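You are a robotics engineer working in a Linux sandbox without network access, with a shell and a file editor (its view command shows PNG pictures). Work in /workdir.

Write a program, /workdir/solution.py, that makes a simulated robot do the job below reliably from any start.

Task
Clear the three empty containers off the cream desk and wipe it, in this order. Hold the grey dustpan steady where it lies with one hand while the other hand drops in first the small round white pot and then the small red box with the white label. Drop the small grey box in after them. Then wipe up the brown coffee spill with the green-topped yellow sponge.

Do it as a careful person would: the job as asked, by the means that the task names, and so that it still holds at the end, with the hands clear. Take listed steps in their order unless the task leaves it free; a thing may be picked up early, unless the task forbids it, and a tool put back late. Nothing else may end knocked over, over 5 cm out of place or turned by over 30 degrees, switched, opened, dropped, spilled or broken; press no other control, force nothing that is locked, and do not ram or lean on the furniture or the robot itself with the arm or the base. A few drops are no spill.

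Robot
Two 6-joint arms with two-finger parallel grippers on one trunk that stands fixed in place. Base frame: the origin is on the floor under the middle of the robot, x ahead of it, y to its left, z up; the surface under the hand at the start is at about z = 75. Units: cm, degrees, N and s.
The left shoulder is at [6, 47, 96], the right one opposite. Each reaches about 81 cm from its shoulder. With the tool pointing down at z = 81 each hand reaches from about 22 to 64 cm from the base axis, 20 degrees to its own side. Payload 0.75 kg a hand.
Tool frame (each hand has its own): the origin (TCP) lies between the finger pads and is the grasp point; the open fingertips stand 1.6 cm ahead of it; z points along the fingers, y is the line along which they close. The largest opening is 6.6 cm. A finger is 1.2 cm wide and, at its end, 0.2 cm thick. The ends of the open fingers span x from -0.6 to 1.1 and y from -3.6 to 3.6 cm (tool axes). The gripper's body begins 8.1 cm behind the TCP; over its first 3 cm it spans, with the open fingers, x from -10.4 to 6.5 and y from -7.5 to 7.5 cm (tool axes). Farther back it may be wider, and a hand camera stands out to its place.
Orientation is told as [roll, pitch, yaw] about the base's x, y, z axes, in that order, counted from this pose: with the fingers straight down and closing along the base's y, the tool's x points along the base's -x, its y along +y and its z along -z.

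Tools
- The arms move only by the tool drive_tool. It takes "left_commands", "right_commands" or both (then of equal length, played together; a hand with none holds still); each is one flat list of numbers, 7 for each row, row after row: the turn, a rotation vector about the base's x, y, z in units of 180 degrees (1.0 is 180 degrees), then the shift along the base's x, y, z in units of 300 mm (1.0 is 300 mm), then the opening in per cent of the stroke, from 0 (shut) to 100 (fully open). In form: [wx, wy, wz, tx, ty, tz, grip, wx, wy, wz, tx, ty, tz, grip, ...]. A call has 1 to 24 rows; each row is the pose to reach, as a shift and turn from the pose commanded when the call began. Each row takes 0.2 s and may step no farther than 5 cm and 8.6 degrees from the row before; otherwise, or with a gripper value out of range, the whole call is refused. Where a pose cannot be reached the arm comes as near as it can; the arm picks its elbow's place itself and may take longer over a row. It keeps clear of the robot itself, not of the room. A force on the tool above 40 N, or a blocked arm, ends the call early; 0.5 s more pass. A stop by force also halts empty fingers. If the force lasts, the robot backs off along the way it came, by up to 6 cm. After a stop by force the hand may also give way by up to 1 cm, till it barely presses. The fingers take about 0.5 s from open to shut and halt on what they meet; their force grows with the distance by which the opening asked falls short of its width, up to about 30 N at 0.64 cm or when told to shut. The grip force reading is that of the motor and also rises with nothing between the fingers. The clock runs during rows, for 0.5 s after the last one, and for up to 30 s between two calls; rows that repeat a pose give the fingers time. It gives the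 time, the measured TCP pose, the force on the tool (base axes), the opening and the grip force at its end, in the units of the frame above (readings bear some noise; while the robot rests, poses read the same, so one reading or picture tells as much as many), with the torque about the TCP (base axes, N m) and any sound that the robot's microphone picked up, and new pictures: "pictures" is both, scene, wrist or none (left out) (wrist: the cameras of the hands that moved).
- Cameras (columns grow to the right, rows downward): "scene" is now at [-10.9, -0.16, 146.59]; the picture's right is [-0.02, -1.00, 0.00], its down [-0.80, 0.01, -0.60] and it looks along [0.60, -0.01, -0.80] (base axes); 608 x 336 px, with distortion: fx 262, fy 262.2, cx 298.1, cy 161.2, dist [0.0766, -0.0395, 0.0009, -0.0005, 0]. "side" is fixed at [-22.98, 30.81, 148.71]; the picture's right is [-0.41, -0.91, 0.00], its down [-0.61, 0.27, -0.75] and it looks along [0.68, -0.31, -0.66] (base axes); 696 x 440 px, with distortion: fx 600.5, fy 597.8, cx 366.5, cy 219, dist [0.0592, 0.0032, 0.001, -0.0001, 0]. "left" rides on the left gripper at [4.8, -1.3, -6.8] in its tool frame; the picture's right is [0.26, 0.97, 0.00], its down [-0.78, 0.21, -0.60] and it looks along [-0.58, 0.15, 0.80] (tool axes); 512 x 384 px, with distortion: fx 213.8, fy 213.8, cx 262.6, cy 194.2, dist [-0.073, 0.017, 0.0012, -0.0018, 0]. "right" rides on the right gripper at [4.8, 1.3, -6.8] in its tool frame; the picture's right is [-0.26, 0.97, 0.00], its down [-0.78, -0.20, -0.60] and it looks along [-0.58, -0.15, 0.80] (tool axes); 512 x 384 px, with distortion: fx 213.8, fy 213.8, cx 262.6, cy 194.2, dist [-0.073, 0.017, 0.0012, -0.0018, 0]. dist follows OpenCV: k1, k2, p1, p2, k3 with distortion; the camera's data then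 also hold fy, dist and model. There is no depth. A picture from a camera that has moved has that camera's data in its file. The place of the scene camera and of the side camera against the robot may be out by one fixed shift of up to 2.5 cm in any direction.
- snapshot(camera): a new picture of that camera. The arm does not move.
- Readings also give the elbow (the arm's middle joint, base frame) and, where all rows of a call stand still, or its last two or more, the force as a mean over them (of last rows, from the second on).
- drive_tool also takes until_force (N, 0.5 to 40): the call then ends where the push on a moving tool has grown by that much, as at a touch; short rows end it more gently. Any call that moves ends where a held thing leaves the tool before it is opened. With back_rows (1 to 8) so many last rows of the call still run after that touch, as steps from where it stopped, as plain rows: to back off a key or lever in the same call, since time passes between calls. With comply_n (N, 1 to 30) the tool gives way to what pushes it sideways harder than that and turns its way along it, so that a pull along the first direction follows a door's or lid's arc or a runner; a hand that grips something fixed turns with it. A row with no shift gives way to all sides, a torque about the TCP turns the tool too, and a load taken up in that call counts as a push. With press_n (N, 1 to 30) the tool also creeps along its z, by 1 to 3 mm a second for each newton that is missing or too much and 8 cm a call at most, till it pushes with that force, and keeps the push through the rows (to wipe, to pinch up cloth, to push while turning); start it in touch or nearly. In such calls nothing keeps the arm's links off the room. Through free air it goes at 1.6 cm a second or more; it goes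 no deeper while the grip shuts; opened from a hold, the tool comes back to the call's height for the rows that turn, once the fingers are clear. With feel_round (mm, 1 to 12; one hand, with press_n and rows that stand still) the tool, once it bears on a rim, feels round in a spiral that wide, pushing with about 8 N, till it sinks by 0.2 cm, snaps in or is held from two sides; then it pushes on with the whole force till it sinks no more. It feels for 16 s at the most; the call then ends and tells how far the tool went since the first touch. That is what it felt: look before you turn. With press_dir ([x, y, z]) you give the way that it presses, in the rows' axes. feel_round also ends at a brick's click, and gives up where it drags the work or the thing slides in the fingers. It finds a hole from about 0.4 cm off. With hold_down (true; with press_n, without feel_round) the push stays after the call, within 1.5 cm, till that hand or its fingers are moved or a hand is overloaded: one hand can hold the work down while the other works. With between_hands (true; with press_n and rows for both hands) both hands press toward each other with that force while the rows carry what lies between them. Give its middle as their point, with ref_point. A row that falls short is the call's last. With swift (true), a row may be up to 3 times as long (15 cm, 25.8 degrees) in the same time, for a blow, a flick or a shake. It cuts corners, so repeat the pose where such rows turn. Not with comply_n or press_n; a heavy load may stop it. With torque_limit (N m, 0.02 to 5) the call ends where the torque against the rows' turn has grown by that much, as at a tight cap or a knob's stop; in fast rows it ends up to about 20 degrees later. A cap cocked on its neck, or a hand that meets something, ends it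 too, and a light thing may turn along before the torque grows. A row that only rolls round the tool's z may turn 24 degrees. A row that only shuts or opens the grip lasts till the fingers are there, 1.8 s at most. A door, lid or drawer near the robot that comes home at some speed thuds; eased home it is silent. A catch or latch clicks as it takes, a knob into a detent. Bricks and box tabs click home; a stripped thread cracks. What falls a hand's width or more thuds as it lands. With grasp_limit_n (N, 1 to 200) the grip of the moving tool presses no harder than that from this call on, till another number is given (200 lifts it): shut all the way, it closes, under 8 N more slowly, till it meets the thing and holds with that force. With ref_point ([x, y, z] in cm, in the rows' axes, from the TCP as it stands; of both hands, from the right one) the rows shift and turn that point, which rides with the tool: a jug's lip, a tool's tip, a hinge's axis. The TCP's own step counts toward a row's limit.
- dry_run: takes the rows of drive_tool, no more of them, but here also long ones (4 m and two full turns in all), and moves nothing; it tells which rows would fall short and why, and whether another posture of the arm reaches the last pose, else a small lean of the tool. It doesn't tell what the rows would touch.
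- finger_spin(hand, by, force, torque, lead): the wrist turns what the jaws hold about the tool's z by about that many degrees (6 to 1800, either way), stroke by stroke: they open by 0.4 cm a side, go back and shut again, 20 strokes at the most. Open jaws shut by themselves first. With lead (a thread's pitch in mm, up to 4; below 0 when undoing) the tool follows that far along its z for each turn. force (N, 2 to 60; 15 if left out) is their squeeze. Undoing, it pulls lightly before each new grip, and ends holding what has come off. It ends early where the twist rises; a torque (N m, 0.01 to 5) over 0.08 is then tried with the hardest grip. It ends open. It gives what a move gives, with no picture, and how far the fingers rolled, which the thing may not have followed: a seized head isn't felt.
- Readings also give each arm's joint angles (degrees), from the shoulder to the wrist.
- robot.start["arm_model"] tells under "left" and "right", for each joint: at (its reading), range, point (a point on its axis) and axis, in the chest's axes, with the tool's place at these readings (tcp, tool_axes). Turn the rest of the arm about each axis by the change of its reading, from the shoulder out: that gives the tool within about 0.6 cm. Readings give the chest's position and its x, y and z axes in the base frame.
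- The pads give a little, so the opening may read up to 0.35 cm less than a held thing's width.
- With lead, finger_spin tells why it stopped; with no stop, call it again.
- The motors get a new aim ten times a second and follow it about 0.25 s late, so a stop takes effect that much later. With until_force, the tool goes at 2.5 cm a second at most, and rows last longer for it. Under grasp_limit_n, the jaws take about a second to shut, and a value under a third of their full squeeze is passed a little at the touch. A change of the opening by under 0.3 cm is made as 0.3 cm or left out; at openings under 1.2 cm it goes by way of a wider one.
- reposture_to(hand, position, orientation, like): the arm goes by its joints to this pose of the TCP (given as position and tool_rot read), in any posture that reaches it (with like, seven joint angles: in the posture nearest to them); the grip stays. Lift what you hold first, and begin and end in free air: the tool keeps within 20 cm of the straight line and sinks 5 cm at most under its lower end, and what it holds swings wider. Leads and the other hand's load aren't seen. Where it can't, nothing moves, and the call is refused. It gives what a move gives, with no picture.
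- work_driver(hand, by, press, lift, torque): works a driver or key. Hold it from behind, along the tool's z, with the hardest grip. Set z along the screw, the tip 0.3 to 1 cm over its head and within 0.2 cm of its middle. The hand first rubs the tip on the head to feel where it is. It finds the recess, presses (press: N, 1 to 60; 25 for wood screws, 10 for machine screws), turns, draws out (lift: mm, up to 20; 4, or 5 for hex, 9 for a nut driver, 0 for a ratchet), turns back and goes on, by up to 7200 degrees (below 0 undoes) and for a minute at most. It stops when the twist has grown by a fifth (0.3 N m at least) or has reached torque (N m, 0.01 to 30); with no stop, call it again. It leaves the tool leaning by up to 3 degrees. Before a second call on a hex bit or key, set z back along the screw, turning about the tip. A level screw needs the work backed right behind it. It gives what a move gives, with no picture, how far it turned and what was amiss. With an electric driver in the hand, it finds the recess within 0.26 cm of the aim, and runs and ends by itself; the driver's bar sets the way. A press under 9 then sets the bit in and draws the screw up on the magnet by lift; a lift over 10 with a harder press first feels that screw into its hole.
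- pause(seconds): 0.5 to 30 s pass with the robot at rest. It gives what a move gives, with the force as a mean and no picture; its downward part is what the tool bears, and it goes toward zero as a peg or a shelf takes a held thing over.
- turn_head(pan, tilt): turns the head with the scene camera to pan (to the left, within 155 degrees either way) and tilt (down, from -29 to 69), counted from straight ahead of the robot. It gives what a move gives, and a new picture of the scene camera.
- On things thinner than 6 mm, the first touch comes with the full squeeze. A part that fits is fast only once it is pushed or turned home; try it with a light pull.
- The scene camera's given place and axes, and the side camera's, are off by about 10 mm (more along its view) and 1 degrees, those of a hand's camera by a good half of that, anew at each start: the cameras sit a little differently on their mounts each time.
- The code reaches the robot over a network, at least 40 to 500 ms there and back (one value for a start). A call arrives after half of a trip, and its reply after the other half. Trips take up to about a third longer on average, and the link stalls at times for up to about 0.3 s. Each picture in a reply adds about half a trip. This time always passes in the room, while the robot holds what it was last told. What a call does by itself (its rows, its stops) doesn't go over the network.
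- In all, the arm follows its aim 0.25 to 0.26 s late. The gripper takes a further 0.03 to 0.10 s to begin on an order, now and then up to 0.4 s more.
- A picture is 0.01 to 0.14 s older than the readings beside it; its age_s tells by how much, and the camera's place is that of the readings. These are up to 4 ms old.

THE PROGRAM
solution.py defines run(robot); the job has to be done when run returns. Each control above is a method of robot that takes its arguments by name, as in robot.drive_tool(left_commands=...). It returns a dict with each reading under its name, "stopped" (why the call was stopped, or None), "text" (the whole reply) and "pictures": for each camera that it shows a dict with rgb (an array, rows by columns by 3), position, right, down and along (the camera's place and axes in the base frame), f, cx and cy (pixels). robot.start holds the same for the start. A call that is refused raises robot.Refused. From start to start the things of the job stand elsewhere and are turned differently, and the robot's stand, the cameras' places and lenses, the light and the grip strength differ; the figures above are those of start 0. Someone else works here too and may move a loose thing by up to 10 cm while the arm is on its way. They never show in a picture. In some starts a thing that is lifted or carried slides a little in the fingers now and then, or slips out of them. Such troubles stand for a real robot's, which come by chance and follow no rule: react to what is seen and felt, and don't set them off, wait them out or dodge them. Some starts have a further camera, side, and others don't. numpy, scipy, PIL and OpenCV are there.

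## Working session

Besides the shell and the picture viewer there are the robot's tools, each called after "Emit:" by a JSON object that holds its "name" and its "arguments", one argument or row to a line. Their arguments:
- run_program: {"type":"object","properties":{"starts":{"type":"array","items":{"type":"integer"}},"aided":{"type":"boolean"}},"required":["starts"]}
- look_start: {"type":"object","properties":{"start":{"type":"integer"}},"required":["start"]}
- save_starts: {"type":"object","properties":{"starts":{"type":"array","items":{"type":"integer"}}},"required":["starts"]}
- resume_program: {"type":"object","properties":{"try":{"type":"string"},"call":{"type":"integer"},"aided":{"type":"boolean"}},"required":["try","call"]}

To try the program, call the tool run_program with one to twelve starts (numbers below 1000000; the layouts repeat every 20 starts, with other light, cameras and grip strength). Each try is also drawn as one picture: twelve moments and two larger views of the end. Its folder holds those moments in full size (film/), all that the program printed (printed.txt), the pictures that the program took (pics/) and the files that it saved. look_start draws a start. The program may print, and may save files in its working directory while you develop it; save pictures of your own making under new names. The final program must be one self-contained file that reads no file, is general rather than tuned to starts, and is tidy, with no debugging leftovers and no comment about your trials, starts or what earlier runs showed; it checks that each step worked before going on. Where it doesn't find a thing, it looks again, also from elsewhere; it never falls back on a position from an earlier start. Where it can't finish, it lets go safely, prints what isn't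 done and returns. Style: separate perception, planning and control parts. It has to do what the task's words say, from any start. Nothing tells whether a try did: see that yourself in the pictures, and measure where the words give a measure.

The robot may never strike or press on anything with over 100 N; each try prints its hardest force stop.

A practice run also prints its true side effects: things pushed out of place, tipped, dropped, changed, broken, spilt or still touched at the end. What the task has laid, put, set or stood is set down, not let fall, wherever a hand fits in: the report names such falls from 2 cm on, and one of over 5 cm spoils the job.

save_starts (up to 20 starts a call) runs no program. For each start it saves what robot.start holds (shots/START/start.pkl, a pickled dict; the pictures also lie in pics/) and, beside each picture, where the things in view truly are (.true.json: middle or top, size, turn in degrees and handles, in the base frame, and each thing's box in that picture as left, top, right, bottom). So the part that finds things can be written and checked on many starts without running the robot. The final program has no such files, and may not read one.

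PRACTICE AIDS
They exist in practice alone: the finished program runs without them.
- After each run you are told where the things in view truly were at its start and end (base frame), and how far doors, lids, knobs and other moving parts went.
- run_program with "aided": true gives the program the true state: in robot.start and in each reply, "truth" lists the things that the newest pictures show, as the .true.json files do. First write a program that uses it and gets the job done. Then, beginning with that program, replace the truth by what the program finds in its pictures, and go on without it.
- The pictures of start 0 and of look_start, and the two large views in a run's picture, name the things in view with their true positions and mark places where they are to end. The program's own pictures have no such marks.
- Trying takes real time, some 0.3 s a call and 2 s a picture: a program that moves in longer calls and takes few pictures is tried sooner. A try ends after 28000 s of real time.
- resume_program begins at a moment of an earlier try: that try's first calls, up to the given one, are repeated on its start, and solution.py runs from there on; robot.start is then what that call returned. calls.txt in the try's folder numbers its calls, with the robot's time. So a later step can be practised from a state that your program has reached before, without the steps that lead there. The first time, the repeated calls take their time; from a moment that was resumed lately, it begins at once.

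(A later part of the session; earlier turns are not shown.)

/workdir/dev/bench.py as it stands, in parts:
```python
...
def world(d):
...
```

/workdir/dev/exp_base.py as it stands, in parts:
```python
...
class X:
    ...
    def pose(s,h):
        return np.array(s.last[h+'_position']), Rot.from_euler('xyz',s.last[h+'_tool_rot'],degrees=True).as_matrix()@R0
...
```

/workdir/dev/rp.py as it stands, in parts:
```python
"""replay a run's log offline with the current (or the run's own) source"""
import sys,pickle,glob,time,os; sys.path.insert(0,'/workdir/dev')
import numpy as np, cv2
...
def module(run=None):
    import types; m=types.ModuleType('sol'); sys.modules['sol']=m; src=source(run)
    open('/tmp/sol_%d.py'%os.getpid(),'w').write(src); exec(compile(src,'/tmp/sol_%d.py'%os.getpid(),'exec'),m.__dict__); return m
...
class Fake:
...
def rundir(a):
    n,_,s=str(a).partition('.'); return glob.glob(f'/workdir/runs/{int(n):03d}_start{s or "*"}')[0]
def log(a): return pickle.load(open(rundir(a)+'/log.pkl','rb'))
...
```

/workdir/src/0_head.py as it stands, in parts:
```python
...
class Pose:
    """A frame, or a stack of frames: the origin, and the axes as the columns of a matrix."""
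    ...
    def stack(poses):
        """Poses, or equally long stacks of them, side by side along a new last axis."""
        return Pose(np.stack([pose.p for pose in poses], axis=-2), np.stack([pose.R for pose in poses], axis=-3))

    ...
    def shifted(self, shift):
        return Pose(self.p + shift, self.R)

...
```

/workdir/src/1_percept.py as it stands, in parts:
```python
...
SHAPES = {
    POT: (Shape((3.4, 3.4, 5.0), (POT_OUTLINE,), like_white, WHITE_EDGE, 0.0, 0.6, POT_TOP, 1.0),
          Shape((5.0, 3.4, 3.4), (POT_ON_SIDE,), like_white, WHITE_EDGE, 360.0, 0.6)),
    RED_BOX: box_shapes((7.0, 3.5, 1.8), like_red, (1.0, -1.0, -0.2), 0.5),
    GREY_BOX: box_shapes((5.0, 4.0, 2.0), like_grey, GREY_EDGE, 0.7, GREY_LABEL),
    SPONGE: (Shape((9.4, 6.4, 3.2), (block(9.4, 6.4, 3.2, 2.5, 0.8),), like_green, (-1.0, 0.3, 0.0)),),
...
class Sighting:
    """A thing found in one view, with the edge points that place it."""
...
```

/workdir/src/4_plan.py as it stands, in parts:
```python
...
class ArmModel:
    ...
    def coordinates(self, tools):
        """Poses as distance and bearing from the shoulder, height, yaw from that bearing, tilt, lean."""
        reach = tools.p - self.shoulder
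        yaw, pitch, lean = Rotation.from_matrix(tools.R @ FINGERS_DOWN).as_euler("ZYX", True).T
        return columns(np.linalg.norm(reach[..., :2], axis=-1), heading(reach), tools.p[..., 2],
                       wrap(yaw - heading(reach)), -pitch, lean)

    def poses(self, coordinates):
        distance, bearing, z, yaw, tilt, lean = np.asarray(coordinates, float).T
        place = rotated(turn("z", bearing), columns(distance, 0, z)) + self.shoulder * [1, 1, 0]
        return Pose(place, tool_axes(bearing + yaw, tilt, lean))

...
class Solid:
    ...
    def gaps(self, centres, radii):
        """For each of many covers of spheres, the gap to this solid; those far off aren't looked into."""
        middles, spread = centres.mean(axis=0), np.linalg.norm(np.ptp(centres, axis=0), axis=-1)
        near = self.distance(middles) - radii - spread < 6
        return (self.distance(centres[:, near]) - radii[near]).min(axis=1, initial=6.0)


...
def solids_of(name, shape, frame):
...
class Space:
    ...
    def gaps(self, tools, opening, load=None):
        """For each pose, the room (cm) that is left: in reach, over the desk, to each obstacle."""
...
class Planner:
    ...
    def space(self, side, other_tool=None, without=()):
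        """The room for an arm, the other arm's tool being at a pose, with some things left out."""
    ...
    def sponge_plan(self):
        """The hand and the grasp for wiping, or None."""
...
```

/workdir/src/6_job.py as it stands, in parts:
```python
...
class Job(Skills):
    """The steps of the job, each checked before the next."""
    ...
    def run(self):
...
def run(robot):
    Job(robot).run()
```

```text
truly, at the start (base frame, cm): dustpan middle [37.3, -16.6, 78.2], turned 169.0 degrees; tablet pot middle [41.1, 11.1, 77.5], turned -72.0 degrees; spare parts box middle [22.9, 8.1, 75.9], turned 103.0 degrees; washer box middle [52.4, 3.4, 76.0], turned -106.0 degrees; sponge middle [50.8, 12.9, 76.6]; alcohol spray bottle trigger middle [34.7, 30.5, 94.5], turned to -0.0 degrees (shut 0.0, open 20.0); alcohol spray bottle middle [35.2, 33.5, 87.0], turned 80.0 degrees; degasser power switch middle [30.0, 44.9, 104.9], turned to -7.0 degrees (shut -7.0, open 7.0); short stack detector power switch middle [30.0, 44.0, 91.8], turned to -7.0 degrees (shut -7.0, open 7.0); printer power switch middle [61.1, -0.5, 119.8], turned to 7.0 degrees (shut -7.0, open 7.0); short stack detector zero key middle [30.3, 48.0, 93.6], slid to -0.0 (shut 0.0, open 0.3); short stack detector lamp key middle [30.3, 48.0, 91.4], slid to -0.0 (shut 0.0, open 0.3); printer paper tray middle [70.3, 11.5, 117.4], slid to 0.0 (shut 0.0, open 17.0); short stack pump power switch middle [30.0, 44.0, 78.2], turned to -7.0 degrees (shut -7.0, open 7.0); spare parts box middle [70.0, -9.5, 118.5], turned -90.0 degrees; short stack pump test key middle [30.3, 48.0, 80.0], slid to -0.0 (shut 0.0, open 0.3)
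truly, at the end (base frame, cm): dustpan middle [37.1, -16.6, 78.2], turned 168.0 degrees; tablet pot middle [32.8, -7.4, 77.9], turned -148.0 degrees; spare parts box middle [31.9, -15.3, 76.3], turned 103.0 degrees; washer box middle [28.9, -23.0, 76.4], turned -95.0 degrees; sponge middle [51.3, 11.9, 76.6]; alcohol spray bottle trigger middle [34.7, 30.5, 94.5], turned to -0.0 degrees (shut 0.0, open 20.0); short stack detector power switch middle [30.0, 44.0, 91.8], turned to -7.0 degrees (shut -7.0, open 7.0); alcohol spray bottle middle [35.2, 33.5, 87.0], turned 80.0 degrees; short stack detector door middle [31.0, 63.3, 95.1], turned to 0.0 degrees (shut 0.0, open 115.0); computer power key middle [45.9, -49.5, 85.0], slid to -0.0 (shut 0.0, open 0.3); spare leak tray middle [54.1, 53.0, 110.9], turned -129.0 degrees
truly, parts that move: alcohol spray bottle trigger turns from 0 (shut) to 20 (open) degrees: -0 at the start, -0 to -0 on the way, -0 at the end; degasser power switch turns from -7 (shut) to 7 (open) degrees: -7 at the start, -7 to -7 on the way, -7 at the end; short stack detector power switch turns from -7 (shut) to 7 (open) degrees: -7 at the start, -7 to -7 on the way, -7 at the end; printer power switch turns from -7 (shut) to 7 (open) degrees: 7 at the start, 7 to 7 on the way, 7 at the end; short stack detector zero key slides from 0 (shut) to 3 (open) mm: -0 at the start, -0 to -0 on the way, -0 at the end; short stack detector lamp key slides from 0 (shut) to 3 (open) mm: -0 at the start, -0 to -0 on the way, -0 at the end; printer paper tray slides from 0 (shut) to 170 (open) mm: 0 at the start, 0 to 0 on the way, 0 at the end; short stack pump power switch turns from -7 (shut) to 7 (open) degrees: -7 at the start, -7 to -7 on the way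, -7 at the end
Done.
calls 155 cpu 23

start 46: the program ran to its end; ended at 170 s after 89 calls; force stops 1, the hardest at 40 N; side effects: sponge was laid on the spill, not wiped over it; picture: runs/019_start46/film.png
truly, at the start (base frame, cm): dustpan middle [39.7, -15.9, 78.2], turned -12.0 degrees; tablet pot middle [42.5, 8.6, 77.5], turned -20.0 degrees; spare parts box middle [33.7, 5.5, 75.9], turned 23.0 degrees; washer box middle [61.7, 4.3, 76.0], turned -164.0 degrees; sponge middle [50.6, 20.5, 76.6]; alcohol spray bottle trigger middle [39.7, 30.5, 94.5], turned to -0.0 degrees (shut 0.0, open 20.0); degasser power switch middle [35.0, 44.9, 104.9], turned to -7.0 degrees (shut -7.0, open 7.0); alcohol spray bottle middle [40.2, 33.5, 87.0], turned 80.0 degrees; short stack detector power switch middle [35.0, 44.0, 91.8], turned to -7.0 degrees (shut -7.0, open 7.0); short stack detector zero key middle [35.3, 48.0, 93.6], slid to -0.0 (shut 0.0, open 0.3); short stack detector lamp key middle [35.3, 48.0, 91.4], slid to -0.0 (shut 0.0, open 0.3); short stack pump power switch middle [35.0, 44.0, 78.2], turned to -7.0 degrees (shut -7.0, open 7.0); short stack pump test key middle [35.3, 48.0, 80.0], slid to -0.0 (shut 0.0, open 0.3); short stack pump run key middle [35.3, 48.0, 77.8], slid to -0.0 (shut 0.0, open 0.3); printer power switch middle [66.1, -0.5, 119.8], turned to 7.0 degrees (shut -7.0, open 7.0); spare leak tray middle [59.1, 53.0, 110.9], turned -129.0 degrees
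truly, at the end (base frame, cm): dustpan middle [39.7, -16.0, 78.2], turned -12.0 degrees; tablet pot middle [47.4, -8.9, 77.9], turned -61.0 degrees; spare parts box middle [33.7, 5.5, 75.9], turned 23.0 degrees; washer box middle [61.7, 4.3, 76.0], turned -164.0 degrees; sponge middle [50.6, 20.5, 76.6]; degasser power switch middle [35.0, 44.9, 104.9], turned to -7.0 degrees (shut -7.0, open 7.0); alcohol spray bottle trigger middle [39.7, 30.5, 94.5], turned to -0.0 degrees (shut 0.0, open 20.0); short stack detector power switch middle [35.0, 44.0, 91.8], turned to -7.0 degrees (shut -7.0, open 7.0); alcohol spray bottle middle [40.2, 33.5, 87.0], turned 80.0 degrees; computer power key middle [50.9, -49.5, 85.0], slid to -0.0 (shut 0.0, open 0.3); short stack detector door middle [36.0, 63.3, 95.1], turned to 0.0 degrees (shut 0.0, open 115.0)
truly, parts that move: alcohol spray bottle trigger turns from 0 (shut) to 20 (open) degrees: -0 at the start, -0 to -0 on the way, -0 at the end; degasser power switch turns from -7 (shut) to 7 (open) degrees: -7 at the start, -7 to -7 on the way, -7 at the end; short stack detector power switch turns from -7 (shut) to 7 (open) degrees: -7 at the start, -7 to -7 on the way, -7 at the end; short stack detector zero key slides from 0 (shut) to 3 (open) mm: -0 at the start, -0 to -0 on the way, -0 at the end; short stack detector lamp key slides from 0 (shut) to 3 (open) mm: -0 at the start, -0 to -0 on the way, -0 at the end; short stack pump power switch turns from -7 (shut) to 7 (open) degrees: -7 at the start, -7 to -7 on the way, -7 at the end; short stack pump test key slides from 0 (shut) to 3 (open) mm: -0 at the start, -0 to -0 on the way, -0 at the end; short stack pump run key slides from 0 (shut) to 3 (open) mm: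 -0 at the start, -0 to -0 on the way, -0 at the end
Setback: stopped in row 3 (left hand): the force on the tool passed its limit at 40 N (the readings are from after the stop); the commanded pose is now the measured one.
Not done: dropping in the white pot, dropping in the red box, dropping in the grey box, wiping up the spill (the white pot can't be found).
calls 90 cpu 20

start 47: the program ran to its end; ended at 249 s after 152 calls; force stops 0; side effects: none; picture: runs/019_start47/film.png
truly, at the start (base frame, cm): dustpan middle [39.8, -16.0, 78.2], turned -8.0 degrees; tablet pot middle [45.6, 7.5, 77.5], turned 93.0 degrees; spare parts box middle [34.1, 3.6, 75.9], turned -112.0 degrees; washer box middle [51.9, 6.0, 76.0], turned 171.0 degrees; sponge middle [49.9, 21.1, 76.6]; alcohol spray bottle trigger middle [34.7, 30.5, 94.5], turned to -0.0 degrees (shut 0.0, open 20.0); alcohol spray bottle middle [35.2, 33.5, 87.0], turned 80.0 degrees; short stack detector power switch middle [30.0, 44.0, 91.8], turned to -7.0 degrees (shut -7.0, open 7.0); degasser power switch middle [30.0, 44.9, 104.9], turned to -7.0 degrees (shut -7.0, open 7.0); short stack pump power switch middle [30.0, 44.0, 78.2], turned to -7.0 degrees (shut -7.0, open 7.0); printer power switch middle [61.1, -0.5, 119.8], turned to 7.0 degrees (shut -7.0, open 7.0); short stack pump test key middle [30.3, 48.0, 80.0], slid to -0.0 (shut 0.0, open 0.3); printer paper tray middle [70.3, 11.5, 117.4], slid to 0.0 (shut 0.0, open 17.0); spare leak tray middle [54.1, 53.0, 110.9], turned -129.0 degrees; paper pack middle [73.3, 11.5, 117.4], turned -90.0 degrees; spare parts box middle [70.0, -9.5, 118.5], turned -90.0 degrees
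truly, at the end (base frame, cm): dustpan middle [39.8, -15.9, 78.2], turned -8.0 degrees; tablet pot middle [49.3, -9.0, 77.9], turned 39.0 degrees; spare parts box middle [43.2, -10.6, 76.3], turned -57.0 degrees; washer box middle [47.9, -18.6, 76.4], turned 157.0 degrees; sponge middle [50.6, 20.6, 76.6]; alcohol spray bottle trigger middle [34.7, 30.5, 94.5], turned to -0.0 degrees (shut 0.0, open 20.0); short stack detector power switch middle [30.0, 44.0, 91.8], turned to -7.0 degrees (shut -7.0, open 7.0); alcohol spray bottle middle [35.2, 33.5, 87.0], turned 80.0 degrees; computer power key middle [45.9, -49.5, 85.0], slid to -0.0 (shut 0.0, open 0.3); short stack detector door middle [31.1, 63.3, 95.1], turned to 0.0 degrees (shut 0.0, open 115.0); short stack pump power switch middle [30.0, 44.0, 78.2], turned to -7.0 degrees (shut -7.0, open 7.0); spare leak tray middle [54.1, 53.0, 110.9], turned -129.0 degrees
truly, parts that move: alcohol spray bottle trigger turns from 0 (shut) to 20 (open) degrees: -0 at the start, -0 to -0 on the way, -0 at the end; short stack detector power switch turns from -7 (shut) to 7 (open) degrees: -7 at the start, -7 to -7 on the way, -7 at the end; degasser power switch turns from -7 (shut) to 7 (open) degrees: -7 at the start, -7 to -7 on the way, -7 at the end; short stack pump power switch turns from -7 (shut) to 7 (open) degrees: -7 at the start, -7 to -7 on the way, -7 at the end; printer power switch turns from -7 (shut) to 7 (open) degrees: 7 at the start, 7 to 7 on the way, 7 at the end; short stack pump test key slides from 0 (shut) to 3 (open) mm: -0 at the start, -0 to -0 on the way, -0 at the end; printer paper tray slides from 0 (shut) to 170 (open) mm: 0 at the start, 0 to 0 on the way, 0 at the end; short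 stack detector door turns from 0 (shut) to 115 (open) degrees: 0 at the start, 0 to 0 on the way, 0 at the end
Done.
calls 153 cpu 30

start 48: the program ran to its end; ended at 222 s after 151 calls; force stops 0; side effects: sponge was laid on the spill, not wiped over it; picture: runs/019_start48/film.png
truly, at the start (base frame, cm): dustpan middle [38.4, -21.5, 78.2], turned -86.0 degrees; tablet pot middle [45.5, 3.7, 77.5], turned -131.0 degrees; spare parts box middle [27.2, 2.3, 75.9], turned -138.0 degrees; washer box middle [59.9, -4.1, 76.0], turned 87.0 degrees; sponge middle [47.4, 14.1, 76.6]; alcohol spray bottle trigger middle [34.7, 25.5, 94.5], turned to -0.0 degrees (shut 0.0, open 20.0); alcohol spray bottle middle [35.2, 28.5, 87.0], turned 80.0 degrees; short stack detector power switch middle [30.0, 39.0, 91.8], turned to -7.0 degrees (shut -7.0, open 7.0); degasser power switch middle [30.0, 39.9, 104.9], turned to -7.0 degrees (shut -7.0, open 7.0); short stack detector zero key middle [30.3, 43.0, 93.6], slid to -0.0 (shut 0.0, open 0.3); short stack detector lamp key middle [30.3, 43.0, 91.4], slid to -0.0 (shut 0.0, open 0.3); printer power switch middle [61.1, -5.5, 119.8], turned to 7.0 degrees (shut -7.0, open 7.0); short stack pump power switch middle [30.0, 39.0, 78.2], turned to -7.0 degrees (shut -7.0, open 7.0); short stack pump test key middle [30.3, 43.0, 80.0], slid to -0.0 (shut 0.0, open 0.3); printer paper tray middle [70.3, 6.5, 117.4], slid to 0.0 (shut 0.0, open 17.0); short stack pump run key middle [30.3, 43.0, 77.8], slid to -0.0 (shut 0.0, open 0.3)
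truly, at the end (base frame, cm): dustpan middle [38.5, -21.5, 78.2], turned -87.0 degrees; tablet pot middle [46.6, -26.7, 77.9], turned 169.0 degrees; spare parts box middle [37.9, -30.2, 76.3], turned -169.0 degrees; washer box middle [36.3, -24.6, 76.4], turned 177.0 degrees; sponge middle [47.4, 14.1, 76.6]; degasser power switch middle [30.0, 39.9, 104.9], turned to -7.0 degrees (shut -7.0, open 7.0); short stack detector zero key middle [30.3, 43.0, 93.6], slid to -0.0 (shut 0.0, open 0.3); short stack detector power switch middle [30.0, 39.0, 91.8], turned to -7.0 degrees (shut -7.0, open 7.0); alcohol spray bottle trigger middle [34.7, 25.5, 94.5], turned to -0.0 degrees (shut 0.0, open 20.0); short stack detector lamp key middle [30.3, 43.0, 91.4], slid to -0.0 (shut 0.0, open 0.3); short stack detector door middle [31.0, 58.3, 95.1], turned to 0.0 degrees (shut 0.0, open 115.0); alcohol spray bottle middle [35.2, 28.5, 87.0], turned 80.0 degrees; spare leak tray middle [54.1, 48.0, 110.9], turned -129.0 degrees; short stack pump power switch middle [30.0, 39.0, 78.2], turned to -7.0 degrees (shut -7.0, open 7.0); computer power key middle [45.9, -54.5, 85.0], slid to -0.0 (shut 0.0, open 0.3); interface board case middle [46.0, 62.5, 108.5], turned -86.0 degrees
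truly, parts that move: alcohol spray bottle trigger turns from 0 (shut) to 20 (open) degrees: -0 at the start, -0 to -0 on the way, -0 at the end; short stack detector power switch turns from -7 (shut) to 7 (open) degrees: -7 at the start, -7 to -7 on the way, -7 at the end; degasser power switch turns from -7 (shut) to 7 (open) degrees: -7 at the start, -7 to -7 on the way, -7 at the end; short stack detector zero key slides from 0 (shut) to 3 (open) mm: -0 at the start, -0 to -0 on the way, -0 at the end; short stack detector lamp key slides from 0 (shut) to 3 (open) mm: -0 at the start, -0 to -0 on the way, -0 at the end; printer power switch turns from -7 (shut) to 7 (open) degrees: 7 at the start, 7 to 7 on the way, 7 at the end; short stack pump power switch turns from -7 (shut) to 7 (open) degrees: -7 at the start, -7 to -7 on the way, -7 at the end; short stack pump test key slides from 0 (shut) to 3 (open) mm: -0 at the start, -0 to -0 on the way, -0 at the end
Setback: the left hand has no clear way.
Setback: the left hand has no clear way.
Setback: the left hand has no clear way.
Setback: the left hand has no clear way.
Setback: the left hand has no clear way.
Setback: the left hand has no clear way.
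Not done: wiping up the spill (too many setbacks).
calls 152 cpu 43

start 51: the program ran to its end; ended at 266 s after 152 calls; force stops 0; side effects: none; picture: runs/019_start51/film.png
truly, at the start (base frame, cm): dustpan middle [44.2, -14.3, 78.2], turned 169.0 degrees; tablet pot middle [45.7, 8.4, 77.5], turned -32.0 degrees; spare parts box middle [38.3, 10.7, 75.9], turned -128.0 degrees; washer box middle [62.4, 24.0, 76.0], turned 104.0 degrees; sponge middle [52.5, 25.5, 76.6]; alcohol spray bottle trigger middle [39.7, 35.5, 94.5], turned to -0.0 degrees (shut 0.0, open 20.0); degasser power switch middle [35.0, 49.9, 104.9], turned to -7.0 degrees (shut -7.0, open 7.0); short stack detector power switch middle [35.0, 49.0, 91.8], turned to -7.0 degrees (shut -7.0, open 7.0); alcohol spray bottle middle [40.2, 38.5, 87.0], turned 80.0 degrees; short stack detector zero key middle [35.3, 53.0, 93.6], slid to -0.0 (shut 0.0, open 0.3); printer power switch middle [66.1, 4.5, 119.8], turned to 7.0 degrees (shut -7.0, open 7.0); short stack detector lamp key middle [35.3, 53.0, 91.4], slid to -0.0 (shut 0.0, open 0.3)
truly, at the end (base frame, cm): dustpan middle [44.1, -14.2, 78.2], turned 168.0 degrees; tablet pot middle [37.4, -4.9, 77.9], turned -77.0 degrees; spare parts box middle [42.4, -8.7, 76.3], turned -60.0 degrees; washer box middle [37.3, -13.2, 76.4], turned 34.0 degrees; sponge middle [53.4, 25.8, 76.6]; degasser power switch middle [35.0, 49.9, 104.9], turned to -7.0 degrees (shut -7.0, open 7.0); alcohol spray bottle trigger middle [39.7, 35.5, 94.5], turned to -0.0 degrees (shut 0.0, open 20.0); alcohol spray bottle middle [40.2, 38.5, 87.0], turned 80.0 degrees; computer power key middle [50.9, -44.5, 85.0],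 slid to -0.0 (shut 0.0, open 0.3); short stack pump power switch middle [35.0, 49.0, 78.2], turned to -7.0 degrees (shut -7.0, open 7.0); short stack detector door middle [36.1, 68.3, 95.1], turned to 0.0 degrees (shut 0.0, open 115.0)
truly, parts that move: alcohol spray bottle trigger turns from 0 (shut) to 20 (open) degrees: -0 at the start, -0 to -0 on the way, -0 at the end; degasser power switch turns from -7 (shut) to 7 (open) degrees: -7 at the start, -7 to -7 on the way, -7 at the end; short stack detector power switch turns from -7 (shut) to 7 (open) degrees: -7 at the start, -7 to -7 on the way, -7 at the end; short stack detector zero key slides from 0 (shut) to 3 (open) mm: -0 at the start, -0 to -0 on the way, -0 at the end; printer power switch turns from -7 (shut) to 7 (open) degrees: 7 at the start, 7 to 7 on the way, 7 at the end; short stack detector lamp key slides from 0 (shut) to 3 (open) mm: -0 at the start, -0 to -0 on the way, -0 at the end; short stack pump power switch turns from -7 (shut) to 7 (open) degrees: -7 at the start, -7 to -7 on the way, -7 at the end; short stack pump test key slides from 0 (shut) to 3 (open) mm: -0 at the start, -0 to -0 on the way, -0 at the end
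Done.
calls 153 cpu 23
```

```bash
cd /workdir && export OMP_NUM_THREADS=1 OPENBLAS_NUM_THREADS=1 && time python dev/trace.py 19; grep -n "" runs/019_start46/trace.txt | sed -n 28,100p | cut -d: -f2-
```

```text
diverged: []
    scene [-2.1  0.1  1.4] [0.4 0.4 0. ]
    left [ 0.1  0.2 -0.4] [ 0.4  0.3 -1.3] [ 0.2  0.4 -0.1] [-3.  -0.9  0.6]
    right [-0.2  0.2  0.3] [0.2 0.2 0.3] [-0.   0.2  0.3] [-1.8 -1.9  0.6]
 26 r n17 t  68  24.0 -14.1  90.7 lag -0.2 -0.7  0.5 F -4 -14 0 op 6.60 g0 go<take  
 29 r n 1 t  70  24.2 -13.8  88.0 lag -0.1 -0.1  1.2 F 0 3 8 op 6.60 g0 descend<take  
 30 r n 1 t  71  24.5 -14.2  86.0 lag -0.1 -0.1  1.2 F 1 4 8 op 6.60 g0 descend<take  
 31 r n 1 t  72  24.6 -14.2  84.8 lag -0.0 -0.1  1.1 F 1 4 6 op 6.60 g0 descend<take  
 32 r n 1 t  73  24.7 -14.1  84.5 lag  0.0 -0.1  1.0 F 1 4 8 op 6.60 g0 descend<take  
 35 r n 1 t  75  24.8 -14.0  82.9 lag -0.0  0.0  1.1 F 2 5 7 op 6.60 g0 descend<take  
 36 r n 1 t  76  25.1 -14.1  81.6 lag  0.0 -0.1  1.0 F 0 3 6 op 6.60 g0 descend<take  
 37 r n 1 t  78  25.2 -14.2  80.2 lag -0.0 -0.4  0.7 F -2 -5 6 op 6.60 g0 descend<take  
 38 r n 1 t  78  25.2 -14.2  80.0 lag -0.2 -0.6  0.6 F -5 -10 6 op 6.60 g0 descend<take  
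 39 r n 3 t  83  25.1 -13.9  80.0 lag -0.2 -0.4  0.6 F -3 -8 2 op 1.95 g10 set_opening<grip  
 40 r n 1 t  85  25.1 -14.1  80.0 lag -0.2 -0.5  0.1 F -1 -1 -2 op 1.92 g10 hold_pan<clear  
 41 l n14 t  88  40.4   9.7  87.2 lag -0.4  0.5 -0.2 F -8 12 3 op 6.60 g0 go<take  
[42] close left white pot ('white e+0.4,-0.1,+0.1,+0', 'vs exp', array([ 0.06, -0.25,  0.13]), 0.0)
 43 l n 1 t  90  41.2   8.7  84.7 lag -0.4  0.4 -0.1 F -9 11 4 op 6.60 g0 descend<take  
 44 l n 1 t  91  41.5   8.6  83.4 lag -0.4  0.4 -0.1 F -9 10 4 op 6.60 g0 descend<take  
 45 l n 1 t  92  41.7   8.5  82.4 lag -0.5  0.4 -0.0 F -7 9 4 op 6.60 g0 descend<take  
 46 l n 1 t  93  41.9   8.4  82.2 lag -0.4  0.3  0.1 F -6 6 5 op 6.60 g0 descend<take  
[47] close left white pot ('white e+0.5,-0.1,+0.0,+0', 'vs exp', array([ 0.12, -0.01, -0.09]), 0.0)
 48 l n 1 t  94  42.2   8.4  79.9 lag -0.5  0.4 -0.1 F -9 12 5 op 6.60 g0 descend<take  
 49 l n 1 t  95  42.6   8.2  79.0 lag -0.4  0.4 -0.1 F -10 11 6 op 6.60 g0 descend<take  
 50 l n 1 t  96  42.8   8.0  77.8 lag -0.4  0.5 -0.1 F -10 10 6 op 6.60 g0 descend<take  
 51 l n 1 t  97  43.1   7.7  77.8 lag -0.2  0.2  0.1 F -3 3 5 op 6.60 g0 descend<take  
 52 l n 1 t  98  43.0   7.8  77.7 lag -0.0  0.1  0.3 F 1 -0 3 op 6.60 g0 descend<take  
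 53 l n 3 t 102  43.0   7.9  77.6 lag -0.1  0.2  0.2 F -1 1 4 op 3.29 g10 set_opening<grip  
 54 l n 6 t 104  42.6   8.3  86.8 lag -0.5  0.6 -2.1 F -1 1 -11 op 3.29 g9 rise<clear  
 55 l n 8 t 106  47.0  -8.9  88.2 lag -0.1  0.2 -0.6 F -23 28 -2 op 3.29 g9 go<clear  
 56 l n 2 t 108  47.4  -9.1  84.4 lag  0.0  0.2 -0.1 F 6 -5 5 op 3.29 g9 descend<set_down  
 57 l n 1 t 108  47.1  -9.0  82.0 lag  0.0  0.3  0.0 F 4 -5 4 op 3.29 g10 descend<set_down  
 58 l n 1 t 110  47.1  -9.1  80.4 lag -0.1  0.3 -0.0 F 2 -1 5 op 3.29 g10 descend<set_down  
 59 l n 1 t 110  47.0  -9.1  79.0 lag -0.3  0.3 -0.3 F -9 11 5 op 3.29 g10 descend<set_down  
 60 l n 1 t 112  47.0  -9.1  78.2 lag -0.5  0.4 -0.6 F -15 20 5 op 3.29 g9 descend<set_down  
 61 l n 3 t 113  47.1  -9.1  78.2 lag -0.4  0.3 -0.6 F -19 24 5 op 4.87 g0 set_opening<let_go  
 62 l n 6 t 115  46.9  -9.0  85.9 lag -0.5  0.5 -3.7 F -2 3 -8 op 4.87 g0 rise<withdraw  
 63 l n 3 t 117  47.0  -9.0  86.3 lag -0.4  0.4 -3.3 F 8 -9 2 op 6.57 g0 set_opening<withdraw  row 3 (left hand): the force on the tool passed its li
Setback: stopped in row 3 (left hand): the force on the tool passed its limit at 40 N (the readings are from after the stop); the commanded pose is now the measured one.
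 65 l n22 t 122  18.2  31.6 114.7 lag  0.5 -0.5  0.8 F 2 -0 -8 op 6.57 g0 go<park  
 67 l n13 t 126  39.8  12.7  93.2 lag -0.2  0.1  0.8 F -10 12 -0 op 6.57 g0 go<look_at  
 69 l n10 t 130  43.6   8.7  93.9 lag  0.1  0.0  0.8 F -18 19 -6 op 6.57 g0 go<look_at  
 71 l n20 t 135  42.3   9.6  92.3 lag  0.1 -0.0 -0.8 F -4 4 -7 op 6.57 g0 go<look_at  
 73 l n11 t 139  34.0  17.6  92.7 lag  0.1 -0.2  0.3 F 9 -12 -1 op 6.57 g0 go<look_at  
 75 l n 8 t 142  52.9  16.9  93.1 lag -0.1 -0.2  0.7 F -19 12 -4 op 6.57 g0 go<look_at  
 77 l n12 t 146  34.9  -1.5  93.2 lag  0.1  0.2  0.7 F -9 16 -1 op 6.57 g0 go<look_at  
 79 l n 7 t 149  50.7   0.5  91.4 lag -0.3 -0.2  0.6 F -17 18 0 op 6.57 g0 go<look_at  
 81 l n 8 t 152  35.0  -9.1  89.6 lag  0.1 -0.0 -1.7 F 14 -21 -4 op 6.57 g0 go<look_at  
 83 l n 5 t 154  47.5 -11.6  91.7 lag  0.1 -0.1  0.4 F -19 27 -3 op 6.57 g0 go<look_at  
Not done: dropping in the white pot, dropping in the red box, dropping in the grey box, wiping up the spill (the white pot can't be found).
 85 r n 3 t 156  25.1 -14.1  80.0 lag -0.0 -0.0 -0.5 F -1 0 -1 op 3.72 g0 set_opening<let_go  
 86 r n 6 t 158  25.0 -14.2  89.8 lag -0.2 -0.2 -1.6 F -2 -2 -11 op 3.72 g0 rise<withdraw  
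 87 r n 3 t 160  25.0 -14.2  89.8 lag -0.1 -0.2 -1.5 F 1 0 -0 op 6.60 g0 set_opening<withdraw  
 88 r n17 t 164  25.0 -35.3 112.5 lag  0.3  0.4 -0.7 F 0 2 -10 op 6.60 g0 go<park  
 89 l n23 t 170  18.3  31.6 114.8 lag  0.6 -0.6  0.9 F 1 -2 -9 op 6.57 g0 go<park  
real	2m12.518s
user	4m15.989s
sys	0m4.963s
```

```bash
cd /workdir && tail -32 runs/019_start14/trace.txt; echo; tail -32 runs/019_start48/trace.txt
```

```text
 96 l n 1 t 133  62.3  17.4  85.0 lag -0.4  0.2 -0.2 F -6 4 3 op 6.61 g0 descend<take  
 97 l n 1 t 134  62.1  17.4  82.1 lag -0.6  0.2 -0.3 F -20 11 3 op 6.61 g0 descend<take  
 98 l n 1 t 135  62.3  17.3  82.0 lag -0.6  0.1 -0.3 F -22 12 3 op 6.61 g0 descend<take  
[99] close left grey box ('grey  e+0.4,-0.3,+0.3,-0', 'vs exp', array([-0.07, -0.02,  0.05]), 0.0)
100 l n 1 t 136  62.6  17.3  80.2 lag -0.7  0.2 -0.3 F -20 11 5 op 6.61 g0 descend<take  
101 l n 1 t 137  63.1  17.2  79.1 lag -0.6  0.2 -0.3 F -21 12 4 op 6.61 g0 descend<take  
102 l n 1 t 138  63.4  17.1  78.0 lag -0.6  0.2 -0.3 F -21 12 6 op 6.61 g0 descend<take  
103 l n 1 t 138  63.5  17.2  77.5 lag -0.5  0.2 -0.5 F -23 13 6 op 6.61 g0 descend<take  
104 l n 3 t 141  63.6  17.1  77.6 lag -0.4  0.1 -0.4 F -6 4 4 op 4.13 g11 set_opening<grip  
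105 l n 6 t 142  63.3  17.3  85.4 lag -0.7  0.3 -3.4 F -3 2 -9 op 4.13 g11 rise<clear  
106 l n15 t 146  39.1 -14.5  90.2 lag -0.0  0.3 -0.6 F -19 32 -4 op 3.92 g11 go<clear  
108 l n 2 t 147  39.2 -14.8  86.5 lag  0.0  0.2  0.0 F 5 -6 5 op 3.92 g10 descend<set_down  
109 l n 1 t 148  39.0 -14.8  83.7 lag -0.1  0.2 -0.0 F 5 -8 5 op 3.92 g11 descend<set_down  
110 l n 1 t 149  39.0 -14.8  82.5 lag -0.2  0.1  0.0 F 4 -8 5 op 3.92 g10 descend<set_down  
111 l n 1 t 150  39.0 -14.8  81.3 lag -0.3  0.1  0.1 F 3 -8 5 op 3.92 g11 descend<set_down  
112 l n 1 t 150  39.1 -14.4  80.2 lag -0.3  0.4 -0.2 F -11 18 5 op 3.92 g11 descend<set_down  
113 l n 3 t 152  39.0 -14.5  80.2 lag -0.4  0.3 -0.2 F -3 5 4 op 5.53 g0 set_opening<let_go  
114 l n 6 t 154  39.0 -14.3  87.6 lag -0.4  0.5 -3.8 F -3 5 -9 op 5.53 g0 rise<withdraw  
115 l n 3 t 155  39.0 -14.3  87.8 lag -0.4  0.5 -3.7 F 7 -13 -6 op 6.61 g0 set_opening<withdraw  
117 l n 4 t 157  36.8  -7.6  90.6 lag -0.0  0.3 -2.4 F 15 -28 -0 op 6.61 g0 go<look_at  
119 l n19 t 162  18.2  32.1 113.8 lag  0.3 -0.2  0.0 F 3 -2 -7 op 6.61 g0 go<park  
123 r n10 t 166  36.6 -19.4  93.4 lag -0.0 -0.4  0.4 F -4 -5 2 op 6.58 g0 go<look_at  
125 r n11 t 169  38.4 -16.3  94.1 lag -0.3 -0.1  0.4 F -11 -9 -3 op 6.58 g0 go<look_at  
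127 r n20 t 174  40.2 -15.2  94.0 lag -0.3 -0.2  0.3 F -14 -12 -3 op 6.58 g0 go<look_at  
[128] place right grey  e-14.5,-3.2,+0.0,-15 s0.53 c0.63 (4.0, 2.0, 5.0) 
Setback: the grey box has missed the dustpan.
130 r n12 t 180  24.5 -34.7 113.5 lag  0.2  0.3  0.1 F 4 4 -1 op 6.58 g0 go<park  
132 r n10 t 183  22.9 -22.2  93.8 lag  0.0  0.0  0.7 F 0 1 7 op 6.58 g0 go<look_at  
134 r n11 t 187  24.1 -19.1  94.2 lag -0.2 -0.2  0.6 F -8 -9 -3 op 6.58 g0 go<look_at  
[135] place right grey  e-20.5,-14.6,-0.0,-16 s0.54 c1.00 (5.0, 2.0, 4.0) 
Not done: dropping in the grey box, wiping up the spill (no hand can bring the grey box to the dustpan).
136 r n12 t 192  24.7 -34.9 113.5 lag  0.3  0.2  0.1 F 1 2 -8 op 6.58 g0 go<park  

[119] close right grey box ('grey  e-0.0,+0.4,+0.2,-0', 'vs exp', array([-0.05, -0.09,  0.01]), -0.2)
120 r n 1 t 172  58.6  -3.6  80.5 lag -0.7 -0.4 -0.6 F -19 -19 4 op 6.60 g0 descend<take  
121 r n 1 t 173  59.2  -3.5  79.4 lag -0.6 -0.4 -0.6 F -20 -20 5 op 6.60 g0 descend<take  
122 r n 1 t 174  59.4  -3.5  78.1 lag -0.8 -0.4 -0.7 F -20 -20 6 op 6.60 g0 descend<take  
123 r n 1 t 175  59.7  -3.3  78.1 lag -0.6 -0.4 -0.5 F -14 -14 5 op 6.60 g0 descend<take  
124 r n 3 t 177  59.8  -3.3  78.0 lag -0.5 -0.3 -0.6 F 2 3 4 op 3.96 g11 set_opening<grip  
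125 r n 6 t 178  59.6  -3.4  85.8 lag -0.7 -0.4 -3.5 F -4 -3 -8 op 3.96 g11 rise<clear  
126 r n23 t 184  35.2 -24.4  87.5 lag -0.2 -0.2 -0.5 F 11 7 -6 op 3.89 g12 go<clear  
128 r n 2 t 185  35.6 -24.2  84.5 lag -0.1 -0.3  0.7 F 4 0 6 op 3.89 g11 descend<set_down  
129 r n 1 t 186  35.5 -24.1  81.1 lag -0.0 -0.2  0.7 F 3 -1 6 op 3.89 g11 descend<set_down  
130 r n 1 t 186  35.3 -24.1  79.7 lag -0.2 -0.2  0.6 F 2 1 6 op 3.89 g12 descend<set_down  
131 r n 1 t 187  35.2 -24.2  78.5 lag -0.4 -0.2  0.5 F -2 -0 6 op 3.89 g12 descend<set_down  
132 r n 1 t 188  35.4 -24.1  77.9 lag -0.5 -0.1  0.6 F -5 -1 8 op 3.89 g12 descend<set_down  
133 r n 3 t 189  35.4 -24.1  77.8 lag -0.4 -0.2  0.5 F -4 -2 5 op 5.50 g0 set_opening<let_go  
134 r n 6 t 191  35.2 -24.2  88.2 lag -0.6 -0.3 -0.9 F -2 0 -10 op 5.50 g0 rise<withdraw  
135 r n 3 t 192  35.2 -24.3  88.3 lag -0.6 -0.3 -0.8 F -1 2 -10 op 6.60 g0 set_opening<withdraw  
137 r n11 t 196  32.9 -27.8  91.1 lag -0.5 -0.5 -0.6 F 3 0 -9 op 6.60 g0 go<look_at  
[138] place right grey  e+0.4,-0.1,+0.3,+2 s0.90 c1.00  
140 r n10 t 199  24.6 -34.8 112.9 lag  0.0  0.1 -0.2 F -1 -0 -9 op 6.60 g0 go<park  
141 r n 2 t 201  24.6 -34.8 113.0 lag  0.0  0.1 -0.1 F 0 -0 -7 op 6.60 g0 go<take  
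Setback: the left hand has no clear way.
143 r n 2 t 205  24.6 -34.8 113.1 lag  0.0  0.1 -0.0 F 1 1 -4 op 6.60 g0 go<take  
Setback: the left hand has no clear way.
145 r n 2 t 210  24.6 -34.8 113.2 lag  0.0  0.1  0.0 F 2 2 -2 op 6.60 g0 go<take  
Setback: the left hand has no clear way.
147 r n 2 t 214  24.6 -34.8 113.2 lag  0.0  0.1  0.1 F 2 1 -2 op 6.60 g0 go<take  
Setback: the left hand has no clear way.
149 r n 2 t 218  24.6 -34.8 113.2 lag  0.0  0.1  0.1 F 1 2 -1 op 6.60 g0 go<take  
Setback: the left hand has no clear way.
151 r n 2 t 222  24.6 -34.8 113.2 lag  0.0  0.1  0.1 F 2 2 0 op 6.60 g0 go<take  
Setback: the left hand has no clear way.
Not done: wiping up the spill (too many setbacks).
```

```bash
cd /workdir && export OMP_NUM_THREADS=1 OPENBLAS_NUM_THREADS=1 && cat > dev/at.py <<'EOF'
"""job state at a call of a run: S,job=at('19.48',141)"""
import sys; sys.path.insert(0,'/workdir/dev')
from rp import *
def at(a,call,own=True):
    S=module(rundir(a) if own else None); L=log(a); fake=Fake(L[:call+1]); job=S.Job(fake)
    import io,contextlib
    with contextlib.redirect_stdout(io.StringIO()):
        try: job.run()
        except End as e: err=e
    return S,job,fake
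def convert(S0,job0,fake):
    """the same state, with the current source"""
    S=module(); job=S.Job(fake); P=lambda p:S.Pose(p.p,p.R)
    job.link.readings=job0.link.readings; job.calibration.errors=job0.calibration.errors
    job.calibration.mounts={k:P(m) for k,m in job0.calibration.mounts.items()}
    for n,t in job0.world.things.items(): job.world.things[n]=S.Sighting(n,S.SHAPES[n][S0.SHAPES[n].index(t.shape)],P(t.pose),None)
    for k in('unseen','tumbled','cleared','corner','spill','stain'): setattr(job.world,k,getattr(job0.world,k))
    return S,job
EOF
cat > /tmp/a.py <<'EOF'
import sys; sys.path.insert(0,'/workdir/dev')
from at import *
np.set_printoptions(precision=1,suppress=True,linewidth=170)
S,job,f=at('19.48',140)
side,g=job.planner.sponge_plan(); sp=job.space(side); goal=job.world.things[S.SPONGE].pose@g.path[0]; h=job.hands[side]
print(side,goal.p,sp.arm.coordinates(goal),sp.arm.coordinates(h.tool),job.world.corner)
names=['slack','desk','table']+list(S.FURNITURE)+[n for n,t in job.world.things.items() for _ in S.solids_of(n,t.shape,t.pose)]+['arm']
print(names)
for t in (h.tool,goal):
    for z in (1.2,0,-2): print(z,sp.gaps(S.Pose.stack([t.shifted(z*S.UP)]),6.6)[0])
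ends=np.array([sp.arm.coordinates(h.tool),sp.arm.coordinates(goal)]); T=sp.arm.poses(np.linspace(*ends,15))
G=np.minimum(*(sp.gaps(T.shifted(z*S.UP),6.6) for z in (1.2,-2)))
for t,g_ in zip(T.p,G): print(t,{names[k]:round(float(g_[k]),1) for k in np.flatnonzero(g_<1.5)})
print(job.world.things[S.BOTTLE].pose.p)
EOF
python /tmp/a.py
```

```text
left [48.  21.5 85. ] [ 49.1 -31.3  85.  -69.3  -0.    0. ] [ 19.2 -50.  114.8  -0.1  -0.2  -1.2] [21.4 20.4]
['slack', 'desk', 'table', 'instruments', 'tray on the instruments', 'keyboard', 'shelf post', 'mouse', 'computer', 'shelf', 'dustpan', 'dustpan', 'dustpan', 'dustpan', 'dustpan', 'dustpan', 'spray bottle', 'spray bottle', 'spray bottle', 'red box', 'sponge', 'grey box', 'white pot', 'arm']
1.2 [ 1.7 45.9 12.   6.   6.   6.   6.   6.   6.   6.   6.   6.   6.   6.   6.   6.   6.   6.   6.   6.   6.   6.   6.  48. ]
0 [ 1.9 44.7 12.   6.   6.   6.   6.   6.   6.   6.   6.   6.   6.   6.   6.   6.   6.   6.   6.   6.   6.   6.   6.  47.9]
-2 [ 2.4 42.7 12.   6.   6.   6.   6.   6.   6.   6.   6.   6.   6.   6.   6.   6.   6.   6.   6.   6.   6.   6.   6.  47.8]
1.2 [ 4.7 16.1 12.   3.3  6.   6.   6.   6.   6.   6.   6.   6.   6.   6.   6.   6.   4.9  3.5  1.4  6.   6.   6.   6.  44.4]
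0 [ 4.6 14.9 12.   2.9  6.   6.   6.   6.   6.   6.   6.   6.   6.   6.   6.   6.   4.5  3.1  1.4  6.   6.   6.   6.  45. ]
-2 [ 4.4 12.9 12.   2.1  6.   6.   6.   6.   6.   6.   6.   6.   6.   6.   6.   6.   4.1  2.8  1.4  6.   4.5  6.   6.  46.1]
[ 18.3  32.3 114.8] {}
[ 20.1  31.  112.7] {}
[ 21.9  29.7 110.5] {}
[ 23.8  28.6 108.4] {}
[ 25.7  27.5 106.3] {}
[ 27.7  26.5 104.2] {'spray bottle': 0.5}
[ 29.8  25.6 102. ] {'spray bottle': -1.7}
[31.9 24.7 99.9] {'spray bottle': -3.0}
[34.1 24.  97.8] {'spray bottle': -1.7}
[36.3 23.4 95.7] {'spray bottle': -0.7}
[38.6 22.8 93.5] {'spray bottle': -2.9}
[40.9 22.3 91.4] {'spray bottle': -2.8}
[43.2 22.  89.3] {'spray bottle': -2.2}
[45.6 21.7 87.1] {'spray bottle': -0.6}
[48.  21.5 85. ] {'spray bottle': 1.4}
[35.3 28.7 75. ]
```

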